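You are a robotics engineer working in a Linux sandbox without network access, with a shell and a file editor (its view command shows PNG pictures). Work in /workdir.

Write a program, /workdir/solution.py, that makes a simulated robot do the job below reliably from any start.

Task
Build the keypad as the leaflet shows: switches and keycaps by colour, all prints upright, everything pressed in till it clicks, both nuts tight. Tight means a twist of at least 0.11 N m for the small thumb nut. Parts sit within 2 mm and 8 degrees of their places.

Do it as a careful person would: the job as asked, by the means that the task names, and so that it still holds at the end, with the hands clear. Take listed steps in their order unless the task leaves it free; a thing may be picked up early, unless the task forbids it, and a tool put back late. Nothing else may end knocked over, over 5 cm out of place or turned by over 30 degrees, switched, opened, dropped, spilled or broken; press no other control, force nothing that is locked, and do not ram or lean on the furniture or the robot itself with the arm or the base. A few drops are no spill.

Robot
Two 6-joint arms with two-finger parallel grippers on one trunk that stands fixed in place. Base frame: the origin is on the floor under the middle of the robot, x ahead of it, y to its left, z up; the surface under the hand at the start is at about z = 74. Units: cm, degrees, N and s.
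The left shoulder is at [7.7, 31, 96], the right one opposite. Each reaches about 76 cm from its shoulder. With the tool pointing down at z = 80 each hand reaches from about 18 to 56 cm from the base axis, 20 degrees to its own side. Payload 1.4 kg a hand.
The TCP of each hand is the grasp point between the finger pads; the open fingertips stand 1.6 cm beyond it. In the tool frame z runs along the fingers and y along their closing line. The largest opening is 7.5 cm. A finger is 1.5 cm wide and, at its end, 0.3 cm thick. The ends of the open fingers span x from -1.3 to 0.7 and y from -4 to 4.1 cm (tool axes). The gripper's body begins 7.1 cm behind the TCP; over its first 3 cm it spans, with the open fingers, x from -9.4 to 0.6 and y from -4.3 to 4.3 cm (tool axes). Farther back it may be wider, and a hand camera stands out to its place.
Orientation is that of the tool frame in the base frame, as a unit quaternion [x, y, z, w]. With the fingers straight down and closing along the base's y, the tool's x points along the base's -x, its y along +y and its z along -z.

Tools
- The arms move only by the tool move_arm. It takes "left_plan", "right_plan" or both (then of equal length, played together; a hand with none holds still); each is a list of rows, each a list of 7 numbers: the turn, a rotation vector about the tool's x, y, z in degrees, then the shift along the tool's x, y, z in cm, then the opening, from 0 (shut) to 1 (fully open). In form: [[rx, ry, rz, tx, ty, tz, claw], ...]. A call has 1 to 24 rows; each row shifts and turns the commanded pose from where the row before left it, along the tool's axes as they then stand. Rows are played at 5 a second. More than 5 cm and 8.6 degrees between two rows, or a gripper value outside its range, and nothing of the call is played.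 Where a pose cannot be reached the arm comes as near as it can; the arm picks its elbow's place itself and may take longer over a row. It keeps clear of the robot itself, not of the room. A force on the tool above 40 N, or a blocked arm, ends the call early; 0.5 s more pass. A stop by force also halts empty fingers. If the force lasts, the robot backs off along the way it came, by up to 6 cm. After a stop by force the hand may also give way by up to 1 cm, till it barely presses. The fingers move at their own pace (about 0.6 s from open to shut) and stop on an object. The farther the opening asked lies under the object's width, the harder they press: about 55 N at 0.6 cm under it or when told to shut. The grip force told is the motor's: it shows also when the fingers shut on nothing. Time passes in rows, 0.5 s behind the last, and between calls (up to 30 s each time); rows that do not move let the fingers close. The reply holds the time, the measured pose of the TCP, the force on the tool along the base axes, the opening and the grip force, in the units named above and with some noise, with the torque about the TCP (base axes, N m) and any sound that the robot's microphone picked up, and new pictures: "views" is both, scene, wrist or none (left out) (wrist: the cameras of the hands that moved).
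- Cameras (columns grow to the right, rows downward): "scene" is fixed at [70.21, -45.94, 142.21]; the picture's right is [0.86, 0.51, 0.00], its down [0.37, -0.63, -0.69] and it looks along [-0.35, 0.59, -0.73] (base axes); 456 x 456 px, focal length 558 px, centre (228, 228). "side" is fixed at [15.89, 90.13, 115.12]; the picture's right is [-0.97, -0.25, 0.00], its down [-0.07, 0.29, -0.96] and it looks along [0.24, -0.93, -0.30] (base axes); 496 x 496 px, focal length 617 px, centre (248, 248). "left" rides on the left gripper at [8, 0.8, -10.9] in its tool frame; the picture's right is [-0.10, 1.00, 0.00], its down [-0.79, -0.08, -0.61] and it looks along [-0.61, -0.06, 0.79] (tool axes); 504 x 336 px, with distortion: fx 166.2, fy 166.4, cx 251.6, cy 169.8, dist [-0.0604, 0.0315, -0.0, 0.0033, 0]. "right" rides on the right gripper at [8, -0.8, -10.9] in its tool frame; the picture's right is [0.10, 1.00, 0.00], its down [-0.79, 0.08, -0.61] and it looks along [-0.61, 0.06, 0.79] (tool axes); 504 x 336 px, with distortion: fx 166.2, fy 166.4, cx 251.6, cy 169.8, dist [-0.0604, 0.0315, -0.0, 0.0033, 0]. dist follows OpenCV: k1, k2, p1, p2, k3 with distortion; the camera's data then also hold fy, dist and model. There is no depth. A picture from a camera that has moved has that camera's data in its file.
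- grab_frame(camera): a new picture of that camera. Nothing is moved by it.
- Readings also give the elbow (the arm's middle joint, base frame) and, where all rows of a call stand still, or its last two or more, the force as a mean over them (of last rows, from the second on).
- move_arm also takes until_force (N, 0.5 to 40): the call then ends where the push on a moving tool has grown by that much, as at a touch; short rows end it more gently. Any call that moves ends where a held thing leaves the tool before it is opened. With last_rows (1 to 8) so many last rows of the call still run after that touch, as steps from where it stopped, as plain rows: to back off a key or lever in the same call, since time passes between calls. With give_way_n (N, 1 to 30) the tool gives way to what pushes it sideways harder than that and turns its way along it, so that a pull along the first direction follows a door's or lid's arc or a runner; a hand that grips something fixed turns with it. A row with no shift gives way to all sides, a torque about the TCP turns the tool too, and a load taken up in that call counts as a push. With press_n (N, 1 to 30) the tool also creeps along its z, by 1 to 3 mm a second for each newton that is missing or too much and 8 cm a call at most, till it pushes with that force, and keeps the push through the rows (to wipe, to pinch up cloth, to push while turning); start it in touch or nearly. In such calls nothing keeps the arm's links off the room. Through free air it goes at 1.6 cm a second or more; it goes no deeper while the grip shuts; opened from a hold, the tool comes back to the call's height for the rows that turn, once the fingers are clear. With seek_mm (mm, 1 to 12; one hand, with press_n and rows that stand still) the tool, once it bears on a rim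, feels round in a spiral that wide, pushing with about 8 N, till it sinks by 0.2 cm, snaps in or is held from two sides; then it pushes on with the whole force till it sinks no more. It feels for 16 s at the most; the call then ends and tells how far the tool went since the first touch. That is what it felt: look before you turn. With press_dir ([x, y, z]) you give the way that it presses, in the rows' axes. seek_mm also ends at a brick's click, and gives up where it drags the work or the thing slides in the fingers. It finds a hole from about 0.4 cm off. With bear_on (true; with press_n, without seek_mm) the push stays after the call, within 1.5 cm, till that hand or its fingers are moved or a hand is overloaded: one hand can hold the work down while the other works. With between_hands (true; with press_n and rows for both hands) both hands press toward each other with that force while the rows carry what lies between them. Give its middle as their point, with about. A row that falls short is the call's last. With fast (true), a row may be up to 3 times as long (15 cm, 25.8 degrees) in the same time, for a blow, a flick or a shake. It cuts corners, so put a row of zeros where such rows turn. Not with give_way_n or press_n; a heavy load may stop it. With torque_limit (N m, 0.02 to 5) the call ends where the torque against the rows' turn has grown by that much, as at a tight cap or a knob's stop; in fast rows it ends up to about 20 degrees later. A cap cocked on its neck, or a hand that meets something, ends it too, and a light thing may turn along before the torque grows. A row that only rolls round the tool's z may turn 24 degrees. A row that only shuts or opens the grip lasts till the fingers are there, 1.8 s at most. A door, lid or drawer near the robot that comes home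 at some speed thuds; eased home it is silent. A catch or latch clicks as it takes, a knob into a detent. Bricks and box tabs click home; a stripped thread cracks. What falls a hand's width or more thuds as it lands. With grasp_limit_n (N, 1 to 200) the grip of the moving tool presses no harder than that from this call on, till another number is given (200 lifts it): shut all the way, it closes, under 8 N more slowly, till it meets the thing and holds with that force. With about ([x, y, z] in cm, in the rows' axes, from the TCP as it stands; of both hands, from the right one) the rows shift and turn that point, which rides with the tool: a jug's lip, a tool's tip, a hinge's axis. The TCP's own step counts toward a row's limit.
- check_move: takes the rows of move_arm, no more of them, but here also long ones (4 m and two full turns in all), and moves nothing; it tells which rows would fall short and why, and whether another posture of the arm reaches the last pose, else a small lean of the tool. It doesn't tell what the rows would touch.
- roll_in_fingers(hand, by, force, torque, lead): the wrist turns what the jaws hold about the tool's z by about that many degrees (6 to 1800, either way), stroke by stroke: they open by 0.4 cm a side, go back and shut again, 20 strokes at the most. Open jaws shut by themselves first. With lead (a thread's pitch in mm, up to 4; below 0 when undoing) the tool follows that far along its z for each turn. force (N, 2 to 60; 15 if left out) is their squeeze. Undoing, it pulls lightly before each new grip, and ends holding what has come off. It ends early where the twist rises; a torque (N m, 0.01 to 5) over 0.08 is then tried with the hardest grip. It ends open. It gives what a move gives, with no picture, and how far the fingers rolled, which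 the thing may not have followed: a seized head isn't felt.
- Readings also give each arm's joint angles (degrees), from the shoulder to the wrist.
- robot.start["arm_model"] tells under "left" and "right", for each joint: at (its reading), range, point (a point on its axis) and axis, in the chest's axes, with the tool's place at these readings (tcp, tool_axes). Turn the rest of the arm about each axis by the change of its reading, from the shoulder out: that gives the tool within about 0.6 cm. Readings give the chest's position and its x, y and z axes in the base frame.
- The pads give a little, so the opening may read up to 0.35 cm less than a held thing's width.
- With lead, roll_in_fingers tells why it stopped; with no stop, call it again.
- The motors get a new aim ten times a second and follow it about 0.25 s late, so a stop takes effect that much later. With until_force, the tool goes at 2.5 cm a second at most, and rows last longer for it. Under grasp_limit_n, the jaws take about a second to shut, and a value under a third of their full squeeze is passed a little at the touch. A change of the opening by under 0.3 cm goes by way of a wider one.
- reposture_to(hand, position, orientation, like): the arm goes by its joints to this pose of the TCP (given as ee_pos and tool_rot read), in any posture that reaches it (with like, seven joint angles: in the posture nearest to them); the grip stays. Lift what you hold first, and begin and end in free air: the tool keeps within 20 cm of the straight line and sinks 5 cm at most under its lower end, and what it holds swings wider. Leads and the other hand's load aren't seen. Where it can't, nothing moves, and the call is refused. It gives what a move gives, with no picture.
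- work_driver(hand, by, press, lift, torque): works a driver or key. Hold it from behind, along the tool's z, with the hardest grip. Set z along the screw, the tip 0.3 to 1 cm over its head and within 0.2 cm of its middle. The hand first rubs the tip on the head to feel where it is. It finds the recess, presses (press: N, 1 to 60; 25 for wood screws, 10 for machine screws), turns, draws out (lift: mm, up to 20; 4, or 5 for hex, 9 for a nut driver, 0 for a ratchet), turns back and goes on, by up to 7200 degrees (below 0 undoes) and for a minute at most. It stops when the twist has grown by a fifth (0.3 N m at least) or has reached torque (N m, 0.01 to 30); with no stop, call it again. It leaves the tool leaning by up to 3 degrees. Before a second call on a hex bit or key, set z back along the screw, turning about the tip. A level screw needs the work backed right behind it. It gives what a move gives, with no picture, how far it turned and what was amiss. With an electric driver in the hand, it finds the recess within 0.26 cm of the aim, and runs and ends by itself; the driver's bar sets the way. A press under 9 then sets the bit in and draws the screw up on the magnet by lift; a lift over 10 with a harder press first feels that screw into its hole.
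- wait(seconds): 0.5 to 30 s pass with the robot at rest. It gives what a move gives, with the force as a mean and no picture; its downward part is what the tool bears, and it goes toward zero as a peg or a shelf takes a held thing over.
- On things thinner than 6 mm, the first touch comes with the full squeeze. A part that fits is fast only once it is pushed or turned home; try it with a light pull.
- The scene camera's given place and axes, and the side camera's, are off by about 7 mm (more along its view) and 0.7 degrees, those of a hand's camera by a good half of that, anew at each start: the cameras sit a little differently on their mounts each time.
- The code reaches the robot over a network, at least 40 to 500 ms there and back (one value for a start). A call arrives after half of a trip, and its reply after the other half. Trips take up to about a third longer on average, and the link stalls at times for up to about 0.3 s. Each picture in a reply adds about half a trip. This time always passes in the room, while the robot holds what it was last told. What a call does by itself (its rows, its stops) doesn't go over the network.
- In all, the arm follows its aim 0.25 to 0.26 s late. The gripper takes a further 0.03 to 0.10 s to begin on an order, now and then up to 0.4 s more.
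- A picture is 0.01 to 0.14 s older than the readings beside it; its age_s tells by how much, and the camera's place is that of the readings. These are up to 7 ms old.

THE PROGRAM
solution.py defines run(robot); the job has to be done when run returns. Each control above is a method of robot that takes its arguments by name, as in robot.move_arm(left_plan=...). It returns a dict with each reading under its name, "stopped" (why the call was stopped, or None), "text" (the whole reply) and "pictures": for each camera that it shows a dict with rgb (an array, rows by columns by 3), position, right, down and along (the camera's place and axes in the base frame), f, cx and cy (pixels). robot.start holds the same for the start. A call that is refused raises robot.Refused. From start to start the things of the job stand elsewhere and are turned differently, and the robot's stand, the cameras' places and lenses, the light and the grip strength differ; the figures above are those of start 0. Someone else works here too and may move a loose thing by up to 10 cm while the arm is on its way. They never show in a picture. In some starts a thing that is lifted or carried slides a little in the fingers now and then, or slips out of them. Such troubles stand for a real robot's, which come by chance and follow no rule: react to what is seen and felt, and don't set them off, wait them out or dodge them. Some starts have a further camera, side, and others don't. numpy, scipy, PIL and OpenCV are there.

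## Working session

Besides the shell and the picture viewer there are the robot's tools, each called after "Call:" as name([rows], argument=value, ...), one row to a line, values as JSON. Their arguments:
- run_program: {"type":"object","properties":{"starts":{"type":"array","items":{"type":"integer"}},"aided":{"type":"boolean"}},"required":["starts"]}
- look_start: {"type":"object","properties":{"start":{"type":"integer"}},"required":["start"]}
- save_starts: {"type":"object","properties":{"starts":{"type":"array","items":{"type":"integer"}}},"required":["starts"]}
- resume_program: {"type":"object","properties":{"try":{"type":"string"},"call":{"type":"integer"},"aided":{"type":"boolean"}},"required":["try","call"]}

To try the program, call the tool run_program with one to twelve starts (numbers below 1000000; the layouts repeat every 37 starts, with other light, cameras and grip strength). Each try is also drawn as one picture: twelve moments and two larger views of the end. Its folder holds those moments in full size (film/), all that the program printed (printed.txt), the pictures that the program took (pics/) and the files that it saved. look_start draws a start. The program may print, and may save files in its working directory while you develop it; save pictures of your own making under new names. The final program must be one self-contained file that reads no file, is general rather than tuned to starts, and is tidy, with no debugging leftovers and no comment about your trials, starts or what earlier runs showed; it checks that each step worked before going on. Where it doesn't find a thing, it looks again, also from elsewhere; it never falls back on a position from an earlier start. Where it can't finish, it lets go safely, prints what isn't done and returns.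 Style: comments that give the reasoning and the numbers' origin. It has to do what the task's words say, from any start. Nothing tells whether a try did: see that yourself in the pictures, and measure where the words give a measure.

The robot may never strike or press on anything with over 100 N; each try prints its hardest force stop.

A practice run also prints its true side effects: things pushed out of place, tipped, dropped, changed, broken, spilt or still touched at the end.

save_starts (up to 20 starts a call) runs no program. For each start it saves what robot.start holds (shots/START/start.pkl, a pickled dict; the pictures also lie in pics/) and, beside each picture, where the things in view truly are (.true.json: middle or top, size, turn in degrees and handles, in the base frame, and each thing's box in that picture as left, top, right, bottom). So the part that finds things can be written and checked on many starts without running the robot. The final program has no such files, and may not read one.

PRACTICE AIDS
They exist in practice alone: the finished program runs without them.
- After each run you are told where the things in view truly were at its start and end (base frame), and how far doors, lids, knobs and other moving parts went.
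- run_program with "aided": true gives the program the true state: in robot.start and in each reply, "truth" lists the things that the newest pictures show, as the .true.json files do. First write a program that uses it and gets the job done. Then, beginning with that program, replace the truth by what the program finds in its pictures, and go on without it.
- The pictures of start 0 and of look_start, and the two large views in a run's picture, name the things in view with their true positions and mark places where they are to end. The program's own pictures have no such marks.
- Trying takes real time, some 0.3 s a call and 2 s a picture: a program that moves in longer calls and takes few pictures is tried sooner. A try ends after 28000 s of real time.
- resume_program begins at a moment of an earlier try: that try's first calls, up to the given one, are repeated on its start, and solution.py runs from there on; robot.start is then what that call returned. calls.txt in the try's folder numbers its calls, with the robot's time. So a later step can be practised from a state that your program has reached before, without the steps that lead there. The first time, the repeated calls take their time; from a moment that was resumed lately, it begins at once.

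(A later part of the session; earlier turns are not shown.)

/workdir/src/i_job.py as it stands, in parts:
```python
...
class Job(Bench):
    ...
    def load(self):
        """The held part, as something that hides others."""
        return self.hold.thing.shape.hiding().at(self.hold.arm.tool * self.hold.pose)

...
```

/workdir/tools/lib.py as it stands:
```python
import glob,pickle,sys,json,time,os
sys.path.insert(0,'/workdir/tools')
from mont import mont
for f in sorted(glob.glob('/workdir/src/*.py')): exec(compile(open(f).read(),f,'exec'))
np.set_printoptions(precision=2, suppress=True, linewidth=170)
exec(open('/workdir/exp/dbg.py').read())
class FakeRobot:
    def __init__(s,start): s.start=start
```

```bash
cd /workdir; cat tools/s13.py; ls shots/0 shots/0/pics | head -20; python - <<'E'
import json,glob
for s in range(37):
    T={}
    for f in glob.glob(f'/workdir/shots/{s}/pics/*.true.json'):
        J=json.load(open(f)); J=J if isinstance(J,list) else J.get('things',J)
        for t in J: T[t['name']]=t
    def g(n): 
        t=T.get(n); return f"{t['centre'][0]:5.1f} {t['centre'][1]:5.1f} y{t['yaw']:5.0f} t{t['tilt']:3.0f} z{t['foot_top_z'][0]-74:4.1f}" if t else '?'
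    print(f'{s:2d}','base',g('keypad base')[:18],'| board',g('keypad circuit board'),'| plate',g('switch plate'))
E
```

```text
exec(open('/workdir/tools/lib.py').read())
OUT=[]
def say(*a): OUT.append(' '.join(f'{x:.1f}' if isinstance(x,float) else str(x) for x in a[1:]))
Arm.allows=lambda s,*p:True
def seat_of(th,n):
    xy={'board':(0,0),'plate':(0,0),'nut':STUDS[n%2],'knob':SHAFTS[n%2]}.get(th.kind) or WINDOWS.get(th.kind) or KEYS[KEY_COLOURS.index(th.colour)]
    return Pose([*xy,SPECS[th.kind].seat])
for s in range(int(sys.argv[1]),37,2):
    st=pickle.load(open(f'shots/{s}/start.pkl','rb')); rob=FakeRobot(st); arms=[Arm(rob,n) for n in('left','right')]
    T=json.load(open(glob.glob(f'shots/{s}/pics/*scene*.true.json')[0]))['things']; TT=truth_things(T); te=Terrain(); te.bound=te.likely=np.full(te.bound.shape,TABLE); te.edge=15
    pad=TT[0]; t0=time.time(); OUT.clear()
    for th in TT[1:3]:
        th.pose=standing(*th.pose.p[:2],th.pose.yaw,75.2)
        try: Planner(arms,te,th,[t for t in TT[3:]]).plan(pad.pose*seat_of(th,0))
        except Trouble as e: OUT.append(str(e))
    print(s,ps(pad.pose)[:28],'|'.join(OUT),'%.1f'%(time.time()-t0))
shots/0:
pics
start.pkl

shots/0/pics:
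000_left.json
000_left.png
000_left.true.json
000_right.json
000_right.png
000_right.true.json
000_scene.json
000_scene.png
000_scene.true.json
000_side.json
000_side.png
000_side.true.json
 0 base  35.6   3.5 y  -77 | board  23.5  17.3 y   78 t  0 z 1.2 | plate  23.2  -5.3 y -102 t  0 z 1.2
 1 base  46.0   2.8 y  -90 | board  30.7  16.8 y  -95 t  0 z 1.2 | plate  36.2 -10.7 y  -77 t  4 z 0.4
 2 base  35.3   6.0 y  -90 | board  19.6  17.1 y  -89 t  0 z 1.2 | plate  43.7  16.3 y  -94 t  0 z 0.0
 3 base  36.0  -7.2 y  -90 | board  22.5  -8.4 y   77 t  0 z 1.2 | plate  34.5 -22.6 y -166 t  6 z 0.0
 4 base  41.6   3.8 y  -87 | board  57.4   1.6 y   87 t  6 z 0.0 | plate  24.7 -10.6 y  -91 t  4 z 0.5
 5 base  52.1   9.0 y  -91 | board  38.9  16.5 y  -77 t  0 z 1.2 | plate  40.9  -8.5 y -178 t 12 z 0.4
 6 base  46.5  -8.2 y  -93 | board  30.4   3.8 y  -82 t  0 z 1.2 | plate  57.0 -14.8 y -102 t  0 z 0.0
 7 base  52.2  10.1 y  176 | board  30.9  19.0 y  -66 t  0 z 1.2 | plate  53.1  -8.6 y  141 t  8 z 0.0
 8 base  42.0   6.9 y  -85 | board  29.0  18.3 y  -90 t  0 z 1.2 | plate  28.3  -7.0 y  -86 t  0 z 1.2
 9 base  46.0   7.8 y  -90 | board  32.4  16.5 y   92 t  4 z 0.5 | plate  44.3  -9.6 y  153 t  8 z 0.0
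10 base  47.1   8.7 y  -90 | board  30.1  22.9 y  -88 t  8 z 0.0 | plate  32.3  -4.0 y  -89 t  0 z 1.2
11 base  38.3   9.2 y  -74 | board  26.3  10.7 y  102 t 16 z 0.0 | plate  30.0 -11.3 y   -7 t 14 z 0.0
12 base  45.1  -6.7 y  178 | board  27.5   6.9 y  -80 t  0 z 1.2 | plate  24.4 -11.8 y   91 t 18 z 0.0
13 base  33.6   9.6 y  -98 | board  20.5  20.4 y -103 t  0 z 1.2 | plate  33.4  -6.9 y  -10 t  0 z 1.1
14 base  38.8  -8.9 y  -92 | board  37.1 -24.2 y  176 t  0 z 1.1 | plate  22.7   1.4 y -106 t  5 z 0.5
15 base  41.0  -2.2 y  -90 | board  27.7   7.4 y  -81 t  0 z 1.2 | plate  29.3 -12.7 y  -96 t  0 z 1.2
16 base  37.2  12.2 y  -87 | board  23.1  25.8 y  -91 t  0 z 1.2 | plate  24.2  -2.1 y   88 t  3 z 0.5
17 base  39.8   8.7 y -102 | board  28.6  14.8 y  -90 t  0 z 1.2 | plate  50.8  -9.3 y  173 t  0 z 0.0
18 base  46.0   2.8 y  -90 | board  33.0  12.2 y  -98 t  0 z 1.2 | plate  38.1 -12.3 y -179 t  9 z 0.4
19 base  48.7  -2.7 y   82 | board  26.8  12.7 y  -96 t 19 z 0.0 | plate  35.1 -18.5 y   -3 t  1 z 1.1
20 base  36.0  -7.2 y  -90 | board  46.6 -15.1 y   71 t  6 z 0.0 | plate  26.2 -25.5 y -162 t  3 z 0.9
21 base  36.0   2.8 y  -90 | board  51.0   3.5 y  -79 t  7 z 0.0 | plate  29.9 -15.4 y   -6 t  1 z 1.1
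22 base  36.0  12.8 y  -90 | board  19.6  23.8 y  103 t 18 z 0.0 | plate  25.2  -1.2 y -105 t  6 z 0.0
23 base  46.0   7.8 y  -90 | board  34.0  18.3 y  -90 t  0 z 1.2 | plate  55.1  -6.2 y   89 t  0 z 1.1
24 base  36.0  -2.2 y  -90 | board  20.6  -0.4 y  117 t  4 z 0.5 | plate  42.9 -18.1 y  170 t  8 z 0.0
25 base  36.5   9.3 y  -89 | board  29.1  -8.2 y  176 t 10 z 0.4 | plate  50.7  20.1 y -102 t 15 z 0.0
26 base  41.0   7.8 y  -90 | board  30.5  15.5 y   97 t 16 z 0.0 | plate  27.8  -4.5 y -118 t  0 z 1.2
27 base  46.0   7.8 y  -90 | board  32.3  17.8 y -114 t  0 z 1.2 | plate  32.4  -3.8 y  -84 t  0 z 1.2
28 base  41.4   4.3 y  -87 | board  24.7   1.8 y -118 t  4 z 0.5 | plate  33.4 -15.6 y  -20 t  2 z 0.9
29 base  43.6  -1.3 y  -77 | board  30.7  10.7 y  -95 t  0 z 1.2 | plate  32.3 -11.8 y   97 t  0 z 1.2
30 base  49.1  -7.5 y  -86 | board  31.1   1.1 y   94 t  0 z 1.2 | plate  37.6 -26.9 y    5 t  7 z 0.0
31 base  42.4  10.2 y  -90 | board  23.8  16.1 y  126 t  0 z 1.2 | plate  39.5  -9.1 y -158 t  1 z 1.1
32 base  46.1   3.4 y  -90 | board  31.6  10.9 y  -73 t  0 z 1.2 | plate  32.1 -14.4 y   69 t  0 z 1.2
33 base  41.0   2.8 y  -90 | board  29.4  20.2 y   18 t  0 z 1.1 | plate  39.8 -14.0 y   29 t  1 z 1.1
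34 base  44.8  -1.2 y  105 | board  57.0   1.2 y  -86 t  0 z 0.0 | plate  32.4 -12.1 y  -85 t  0 z 1.2
35 base  44.1   3.7 y  -94 | board  31.7  14.8 y  -78 t  0 z 1.2 | plate  43.4 -10.4 y -179 t  5 z 0.0
36 base  35.8  11.8 y  -90 | board  22.5  25.8 y  -97 t  0 z 1.2 | plate  40.7  -4.9 y -174 t 14 z 0.0
```

```bash
cd /workdir/runs; sed -n '/PART blue cap/,/PART green cap/p' 022_start7/log.txt | cut -c1-160 | head -16; echo; tail -32 022_start7/log.txt | grep -B8 -A9 '!!' | cut -c1-160; echo; grep -B3 -A6 "search" 022_start9/log.txt | cut -c1-140 | head -24; grep -B2 -A5 search 022_start7/log.txt | head -10 | cut -c1-140; grep -h "WIDE" 022*/log.txt
```

```text
PART blue cap [38.20 -0.86 74.03 yaw 85.0 tilt 0.0] votes [1.38 5.67 1.39 7.69] [n 307 t 498 real 636 cpu 28]
  plan blue cap cost 2.26 left 270 -8 0 direct
  identify blue cap -> blue cap 1.09 votes [1.55 6.74 1.54 9.47]
  lowered 1 [0.1  0.15 0.11] [ 0.05 -0.05 -0.08]
  grip 1.71  off [-0.06  0.05  0.07] F [-0.8  1.2 -0.3]
  in hand WIDE 0.87 1.00 13 [  0.43 -42.11  -0.02] [ 0.13  0.01 -0.64]
  TROUBLE the blue cap has slipped [n 317 t 512 real 649 cpu 29]
  set down [37.84 8.91 73.87 yaw 0.2 tilt 0.9] [n 322 t 520 real 659 cpu 29]
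PART blue cap [37.84 8.91 74.00 yaw 0.2 tilt 0.0] votes [9.47 1.55 6.74 1.54] [n 325 t 524 real 662 cpu 29]
  plan blue cap cost 2.16 left 270 -8 0 direct
  identify blue cap -> blue cap 0.98 votes [11.12  1.73  7.84  1.68]
  lowered 0 [0.15 0.08 0.07] [-0.07 -0.   -0.07]
  grip 1.71  off [-0.01 -0.07  0.07] F [-0.2  0.   0.2]
  in hand  1.00 0.90 17 [-0.06  0.05  0.13] [ 0.12 -0.01 -0.  ]
  pad [51.24 9.89 74.02 yaw 175.9 tilt 0.1] (0.91, 216) slip [-0.04 -0.04 -0.07] [-0.06 -0.01  0.12] [n 336 t 541 real 680 cpu 31]
  in hand  0.94 0.72 16 [0.03 0.01 0.03] [0.11 0.01 0.  ]

  TRUTH [('black knob', [-5.9, 1.4], 2.9, -83, 0)] base [52.2 10.1] 176
  identify knob -> knob 1.16 votes [0.]
PART knob [51.65 1.67 74.02 yaw -0.0 tilt 0.1] votes [0.] [n 410 t 650 real 815 cpu 38]
  plan knob cost 1.50 left 210 -8 0 direct
  identify knob -> knob 1.05 votes [0.]
  lowered 3 [-0.02 -0.17  0.11] [ 0.01 -0.03  0.1 ]
  grip 1.85  off [ 0.01  0.03 -0.1 ] F [-1.9  0.9  1.1]
  in hand  0.79 0.75 23 [ 0.12 -0.07  0.04] [ 0.04  0.01 -0.01]
  !! 423 ['stopped in row 7 (left hand): the held thing left the tool; the commanded pose is now the measured one']
  TROUBLE the left arm was stopped on its way [n 423 t 671 real 836 cpu 41]
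  search knob black [48.66  4.46 82.34] 0
  adopt knob [51.52 2.42 74.00 yaw -0.0 tilt 0.0] 1.11
  adopt red cap [51.29 -11.17 74.00 yaw -32.1 tilt 0.0] 1.04
PART knob [51.52 2.42 74.00 yaw -0.0 tilt 0.0] votes [0.] [n 430 t 680 real 847 cpu 42]
  plan knob cost 1.47 left 210 -8 0 direct
  identify knob -> knob 0.95 votes [0.]
  lowered 0 [ 0.13 -0.01 -0.  ] [ 0.16 -0.05  0.05]
  grip 1.85  off [ 0.12  0.12 -0.04] F [ 0.2  0.1 -0.2]

   press 6 short -0.27 F [0.1 0.2 3.3] heard: snap
  IN knob left residual tool axes [-0.24 -0.12  0.27] pad axes [ 0.24 -0.13 -0.27] [-0.7   0.37 -0.01] [n 394 t 511 real 765 cpu 35]
  TRUTH [('black knob', [-6.0, 1.4], 2.9, -34, 0)] base [46.   7.8] -90
  search knob black [32.38 17.   75.15] 0
  adopt red cap [48.01 -9.92 74.00 yaw 19.6 tilt 0.0] 0.98
  search knob black [44.89 -8.77 74.95] 0
  adopt knob [49.66 18.58 74.00 yaw -0.0 tilt 0.0] 0.61
  NOT THERE knob [49.66 18.58 74.00 yaw -0.0 tilt 0.0] {'base': (0.91, 198)}
  search knob black [34.4  8. ] 0
  adopt knob [50.42 14.13 74.00 yaw -0.0 tilt 0.0] 0.53
  NOT THERE knob [50.42 14.13 74.00 yaw -0.0 tilt 0.0] {'base': (0.88, 186)}
  adopt knob [62.01 28.18 74.00 yaw 0.0 tilt 0.0] 1.14
PART knob [62.01 28.18 74.00 yaw 0.0 tilt 0.0] votes [0.] [n 424 t 549 real 806 cpu 37]
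  plan knob cost 2.69 left 0 24 0 direct
  identify knob -> knob 1.21 votes [0.]
  IN nut left residual tool axes [ 0.19 -0.09  0.08] pad axes [ 0.16  0.   -0.15] [ 0.24  0.46 -0.05] [n 132 t 234 real 254 cpu 16]
  TRUTH [('small thumb nut', [-7.4, -1.5], 2.9, -64, 0)] base [52.2 10.1] 176
  search nut brass [29.92 18.96 75.23] 0
  adopt green cap [45.58 -4.37 74.00 yaw 18.4 tilt 0.0] 1.11
  adopt nut [50.73 -6.92 74.00 yaw 0.0 tilt 0.0] 0.69
  identify nut -> nut 1.05 votes [0.]
PART nut [50.83 -6.95 74.00 yaw -0.0 tilt 0.0] votes [0.] [n 146 t 257 real 280 cpu 17]
  plan nut cost 2.70 right 120 0 0 ('via', 'left', 90, 0, 0)
--
  !! 423 ['stopped in row 7 (left hand): the held thing left the tool; the commanded pose is now the measured one']
  in hand WIDE 0.76 0.96 19 [ 0.35  4.61 -0.71] [ 0.15 -0.01 -0.11]
  in hand WIDE 0.87 1.00 13 [  0.43 -42.11  -0.02] [ 0.13  0.01 -0.64]
```

```bash
cd /workdir/runs; sed -n '/PART blue switch/,/IN blue switch/p' 022_start15/log.txt | sed 's/rot \[.*\] F/F/; s/slip.*//; s/  */ /g; s/tap aim//' | cut -c1-100 | awk '/ at /{printf "%s;", $0; next}{print}' | cut -c1-700
```

```text
PART blue switch [52.92 14.99 73.98 yaw 87.3 tilt 0.0] votes [0.] [n 220 t 308 real 410 cpu 23]
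 plan blue switch cost 0.25 left 180 0 0 direct
 identify blue switch -> blue switch 1.17 votes [0.]
 lowered 5 [-0.35 -0.85 -0.05] [ 0.37 -0.17 0.49]
 grip 1.45 off [-0.17 0.41 -0.49] F [ 2.1 -0.4 0.5]
 in hand 0.76 0.71 19 [ 0.12 -0.11 -0.29] [0.23 0. 0.01]
 pad [41.36 -2.21 74.05 yaw -89.8 tilt 0.1] (0.8, 105) 
 in hand WIDE 0.76 0.96 19 [ 0.35 4.61 -0.71] [ 0.15 -0.01 -0.11]
 pad [41.34 -2.23 74.05 yaw -89.7 tilt 0.1] (0.91, 218) 
 in hand 0.92 0.67 23 [ 0.03 0.01 -0.13] [-0.01 0. 0.01]
 pad [41.36 -2.22 74.05 yaw -89.5 tilt 0.1] (0.9, 122) 
 in hand 0.81 0.57 21 [0.03 0.07 0.06] [-0. 0. 0.01]
  [0. 0.] at [ 0.05 -0. 0.11] F 3.00 ;  [-0.05 0. ] at [-0.1 0.11 -0.08] F 1.50 ;  [-0.02 -0.02] at [-0.07 0.12 -0.08] F 4.10 ;  [-0.02 -0.05] at [-0. 0.11 -0.08] F 3.20 ;  [-0.05 -0.05] at [-0.11 0.03 -0.07] F 2.40 ;  [-0.02 -0.08] at [-0.1 -0.07 -0.07] F 2.70 ;  [ 0.03 -0.08] at [ 0.02 0.04 -0.06] F 3.20 ;  [ 0.03 -0.1 ] at [-0.02 -0.01 -0.07] F 4.00 ;  [ 0.05 -0.1 ] at [-0.01 -0.01 -0.03] F 2.80 ;  [ 0.08 -0.1 ] at [-0.05 -0.06 -0.07] F 3.40 ;  [ 0.1 -0.1] at [ 0. -0.03 -0.07] F 5.10 ;  [ 0.13 -0.08] at [-0.02 -0.05 -0.05] F 3.80 ; pad [41.36 -2.33 74.05 yaw -89.5 tilt 0.1] (0.96, 219) 
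 in hand 0.88 0.71 22 [ 0.04 0.04 -0.28] [-0. -0. 0.01]
 pad [41.38 -2.33 74.05 yaw -89.5 tilt 0.1] (0.9, 126) 
 in hand 0.96 0.64 25 [-0.1 0.01 -0.25] [-0.01 -0.01 0. ]
  [ 0.13 -0.05] at [ 0.15 -0.15 0.12] F 3.10 ;  [0.15 0.05] at [0.39 0.09 0.06] F 4.90 ;  [0.15 0.03] at [ 0.25 -0.01 0.08] F 2.80 ;  [0.13 0.05] at [0.25 0.02 0.1 ] F 3.00 ;  [0.13 0.08] at [0.13 0.07 0.09] F 5.80 ;  [ 0.03 -0.15] at [0.03 0. 0.05] F 3.60 ;  [ 0.03 -0.15] at [ 0.05 -0.04 0.07] F 2.60 ;  [ 0. -0.17] at [-0.17 -0.07 -0.08] F 3.10 ;  [ 0. -0.17] at [-0.16 -0.09 -0.07] F 3.60 ;  [ 0. -0.17] at [-0.14 -0.08 -0.08] F 4.00 ;  [ 0.03 -0.17] at [-0.07 0.01 -0.08] F 3.50 ;  [ 0.03 -0.17] at [ 0.23 -0.38 0.07] F 3.70 ; pad [41.36 -2.33 74.05 yaw -89.6 tilt 0.1] (0.92, 208) 
 in hand 0.84 0.67 21 [ 0. 0.02 -0.1 ] [-0.01 -0. 0.01]
 pad [41.38 -2.34 74.05 yaw -89.7 tilt 0.1] (0.89, 123) 
 in hand 0.85 0.88 22 [ 0.02 0.32 -0.3 ] [ 0.01 -0. 0.01]
  [ 0.03 -0.17] at [ 0.05 -0.11 0.09] F 4.00 ;  [0.08 0.17] at [ 0. 0.19 -0.12] F 2.60 ;  [-0.02 -0.2 ] at [-0.07 0.02 -0.12] F 4.90 ;  [-0.02 -0.2 ] at [-0.09 -0.03 -0.12] F 2.30 ;  [-0.02 -0.2 ] at [-0.08 -0.07 -0.08] F 3.20 ;  [-0.02 -0.2 ] at [-0.07 -0.07 -0.08] F 2.70 ;  [-0.02 -0.2 ] at [-0.11 -0.11 -0.09] F 5.50 ;  [ 0. -0.23] at [-0.07 -0.08 -0.1 ] F 2.20 ;  [ 0. -0.23] at [-0.05 -0.07 -0.1 ] F 3.10 ;  [ 0. -0.23] at [-0.12 -0.11 -0.1 ] F 3.10 ;  [ 0. -0.23] at [-0.12 -0.08 -0.08] F 3.30 ;  [ 0. -0.23] at [-0.08 -0.11 -0.09] F 2.50 ; pad [41.40 -2.35 74.05 yaw -89.8 tilt 0.1] (0.95, 216) 
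 in hand 0.88 0.75 22 [ 0.05 0.02 -0.05] [-0.01 0. 0.01]
 pad [41.41 -2.35 74.05 yaw -89.8 tilt 0.1] (0.89, 122) 
 in hand 0.64 0.78 16 [ 0.01 0.16 -0.12] [ 0.02 -0. 0.01]
  [0.13 0.15] at [ 0.08 0.19 -0.09] F 2.20 ;  [ 0.03 -0.23] at [-0.03 -0.04 -0.12] F 2.70 ;  [ 0.03 -0.23] at [-0.07 -0.04 -0.11] F 4.00 ;  [ 0.03 -0.23] at [-0.1 -0.05 -0.1 ] F 2.70 ;  [ 0.03 -0.23] at [-0.1 -0.07 -0.12] F 3.40 ;  [ 0.03 -0.23] at [-0.02 0.01 -0.12] F 3.80 ;  [ 0.03 -0.23] at [ 0.09 -0.27 0.11] F 3.80 ;  [ 0.15 -0.05] at [ 0.24 -0.35 0.09] F 3.40 ;  [ 0.15 -0.05] at [ 0.32 -0.42 0.12] F 3.50 ;  [ 0.15 -0.05] at [ 0.16 -0.3 0.1 ] F 4.90 ;  [ 0.15 -0.05] at [ 0.05 -0.16 0.08] F 3.70 ;  [ 0.15 -0.02] at [-0.02 -0.11 0.09] F 3.10 ; TROUBLE the blue switch finds no hole [n 317 t 450 real 786 cpu 26]
 set down [34.78 4.34 74.13 yaw 119.9 tilt 0.6] [n 322 t 456 real 792 cpu 26]
PART blue switch [34.78 4.34 74.00 yaw 119.9 tilt 0.0] votes [0.] [n 325 t 459 real 795 cpu 26]
 plan blue switch cost 0.00 left 180 0 0 direct
 identify blue switch -> blue switch 1.04 votes [0.]
 lowered 0 [ 0.05 0.08 -0.07] [ 0.04 -0.03 -0.03]
 grip 1.45 off [-0.05 0.02 0.03] F [-0.1 -0.1 0.5]
 in hand 0.72 0.55 21 [-0.09 0.24 0.36] [-0.02 0. -0.01]
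 pad [41.43 -2.34 74.05 yaw -89.8 tilt 0.1] (0.91, 129) 
 in hand 0.76 0.50 22 [-0.02 0.14 -0. ] [-0.02 0. 0. ]
  [0. 0.] at [-0.11 0.02 -0.5 ] F 0.10 heard: snap; IN blue switch left residual tool axes [ 0.02 -0.1 0.03] pad axes [-0.02 -0.1 -0.03] [ 0.06 -0.06 0
```

```bash
cd /workdir/runs; grep -h "lowered" 022*/log.txt | python -c "
import sys,re,numpy as np,collections
A=[]
for l in sys.stdin:
    v=[np.array(x.split(),float) for x in re.findall(r'\[([-\d\. e]+)\]',l)]; A.append(np.r_[int(l.split()[1]),v[0],v[1]])
A=np.array(A); np.set_printoptions(precision=2,suppress=True)
print(len(A),np.bincount(A[:,0].astype(int))); print(A[A[:,0]>=4])
"; grep -h "grip " 022*/log.txt | python -c "
import sys,re,numpy as np,collections
A=[]
for l in sys.stdin:
    v=[np.array(x.split(),float) for x in re.findall(r'\[([-\d\. e]+)\]',l)]; A.append(v[0])
A=np.array(A); np.set_printoptions(precision=2,suppress=True)
print(A.mean(0),A.std(0),np.sort(A[:,2]))"; grep -h "in hand" 022*/log.txt | awk '{print $3}' | sort -n | head -12 | tr '\n' ' '; grep -h "identify" 022*/log.txt | sed 's/votes.*//' | awk '{print $NF}' | sort -n | head -12 | tr '\n' ' '; grep -h level 022*/log.txt
```

```text
81 [27 31  5  5  3 10]
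[[ 4.   -0.04  0.13  0.   -0.02 -0.01  0.05]
 [ 5.    0.35 -0.27 -0.    0.09  0.1   0.19]
 [ 5.    0.02  0.14 -0.13 -0.08 -0.02  0.06]
 [ 5.   -0.09 -0.28 -0.01  0.12 -0.1   0.14]
 [ 5.    0.14 -0.06  0.14  0.15  0.04  0.18]
 [ 5.   -0.26 -0.24 -0.11  0.18 -0.07  0.21]
 [ 5.   -0.34 -0.13 -0.01  0.02 -0.11 -0.02]
 [ 5.   -0.35 -0.85 -0.05  0.37 -0.17  0.49]
 [ 5.    0.31 -0.28 -0.22  0.09  0.09  0.  ]
 [ 4.    0.19  0.03 -0.04 -0.09  0.04  0.13]
 [ 4.    0.33 -0.26  0.02  0.06  0.04  0.13]
 [ 5.    0.28 -0.37 -0.16  0.23  0.05  0.23]
 [ 5.    0.04 -0.42  0.24  0.1   0.08  0.08]]
[-0.03 -0.01 -0.02] [0.08 0.1  0.09] [-0.49 -0.23 -0.19 -0.17 -0.14 -0.12 -0.11 -0.1  -0.1  -0.1  -0.1  -0.09
 -0.09 -0.08 -0.07 -0.07 -0.06 -0.06 -0.06 -0.06 -0.06 -0.05 -0.05 -0.05
 -0.04 -0.04 -0.04 -0.04 -0.03 -0.03 -0.03 -0.03 -0.03 -0.02 -0.01 -0.01
 -0.01 -0.01 -0.01 -0.01 -0.   -0.   -0.   -0.    0.01  0.01  0.01  0.01
  0.01  0.02  0.02  0.02  0.02  0.02  0.02  0.03  0.03  0.03  0.03  0.04
  0.05  0.05  0.05  0.06  0.06  0.06  0.06  0.06  0.06  0.07  0.07  0.07
  0.07  0.07  0.07  0.08  0.08  0.08  0.09  0.09  0.14]
WIDE WIDE 0.45 0.50 0.50 0.53 0.56 0.57 0.58 0.58 0.60 0.61 0.18 0.44 0.65 0.78 0.82 0.85 0.86 0.87 0.87 0.87 0.88 0.90   level 0.88 [-0.06 -0.77  0.09] [-0.04  0.02  0.02]
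  level 0.93 [-0.05  0.01  0.06] [ 0.04 -0.04  0.06]
  level 0.88 [-0.37  0.41  0.09] [-0.02 -0.04 -0.01]
  level 0.88 [ 0.09 -0.92 -0.24] [-0.05 -0.01  0.02]
  level 0.92 [ 0.02  0.08 -0.22] [-0.02 -0.08  0.  ]
  level 0.78 [-0.51 -2.95 -0.18] [-0.08 -0.02  0.11]
  level 0.81 [-0.34 -1.16  0.24] [-0.04  0.04  0.01]
  level 0.88 [ 0.63 -0.16  0.15] [-0.02  0.04 -0.  ]
  level 0.53 [ 0.82 -1.22  0.54] [ 0.19 -0.03  0.21]
  level 0.82 [-0.07 -0.35 -0.17] [-0.02  0.04 -0.  ]
  level 0.86 [ 0.23 -1.46 -0.11] [-0.04  0.    0.11]
  level 0.89 [-0.13 -0.49 -0.32] [-0.02 -0.06 -0.02]
```

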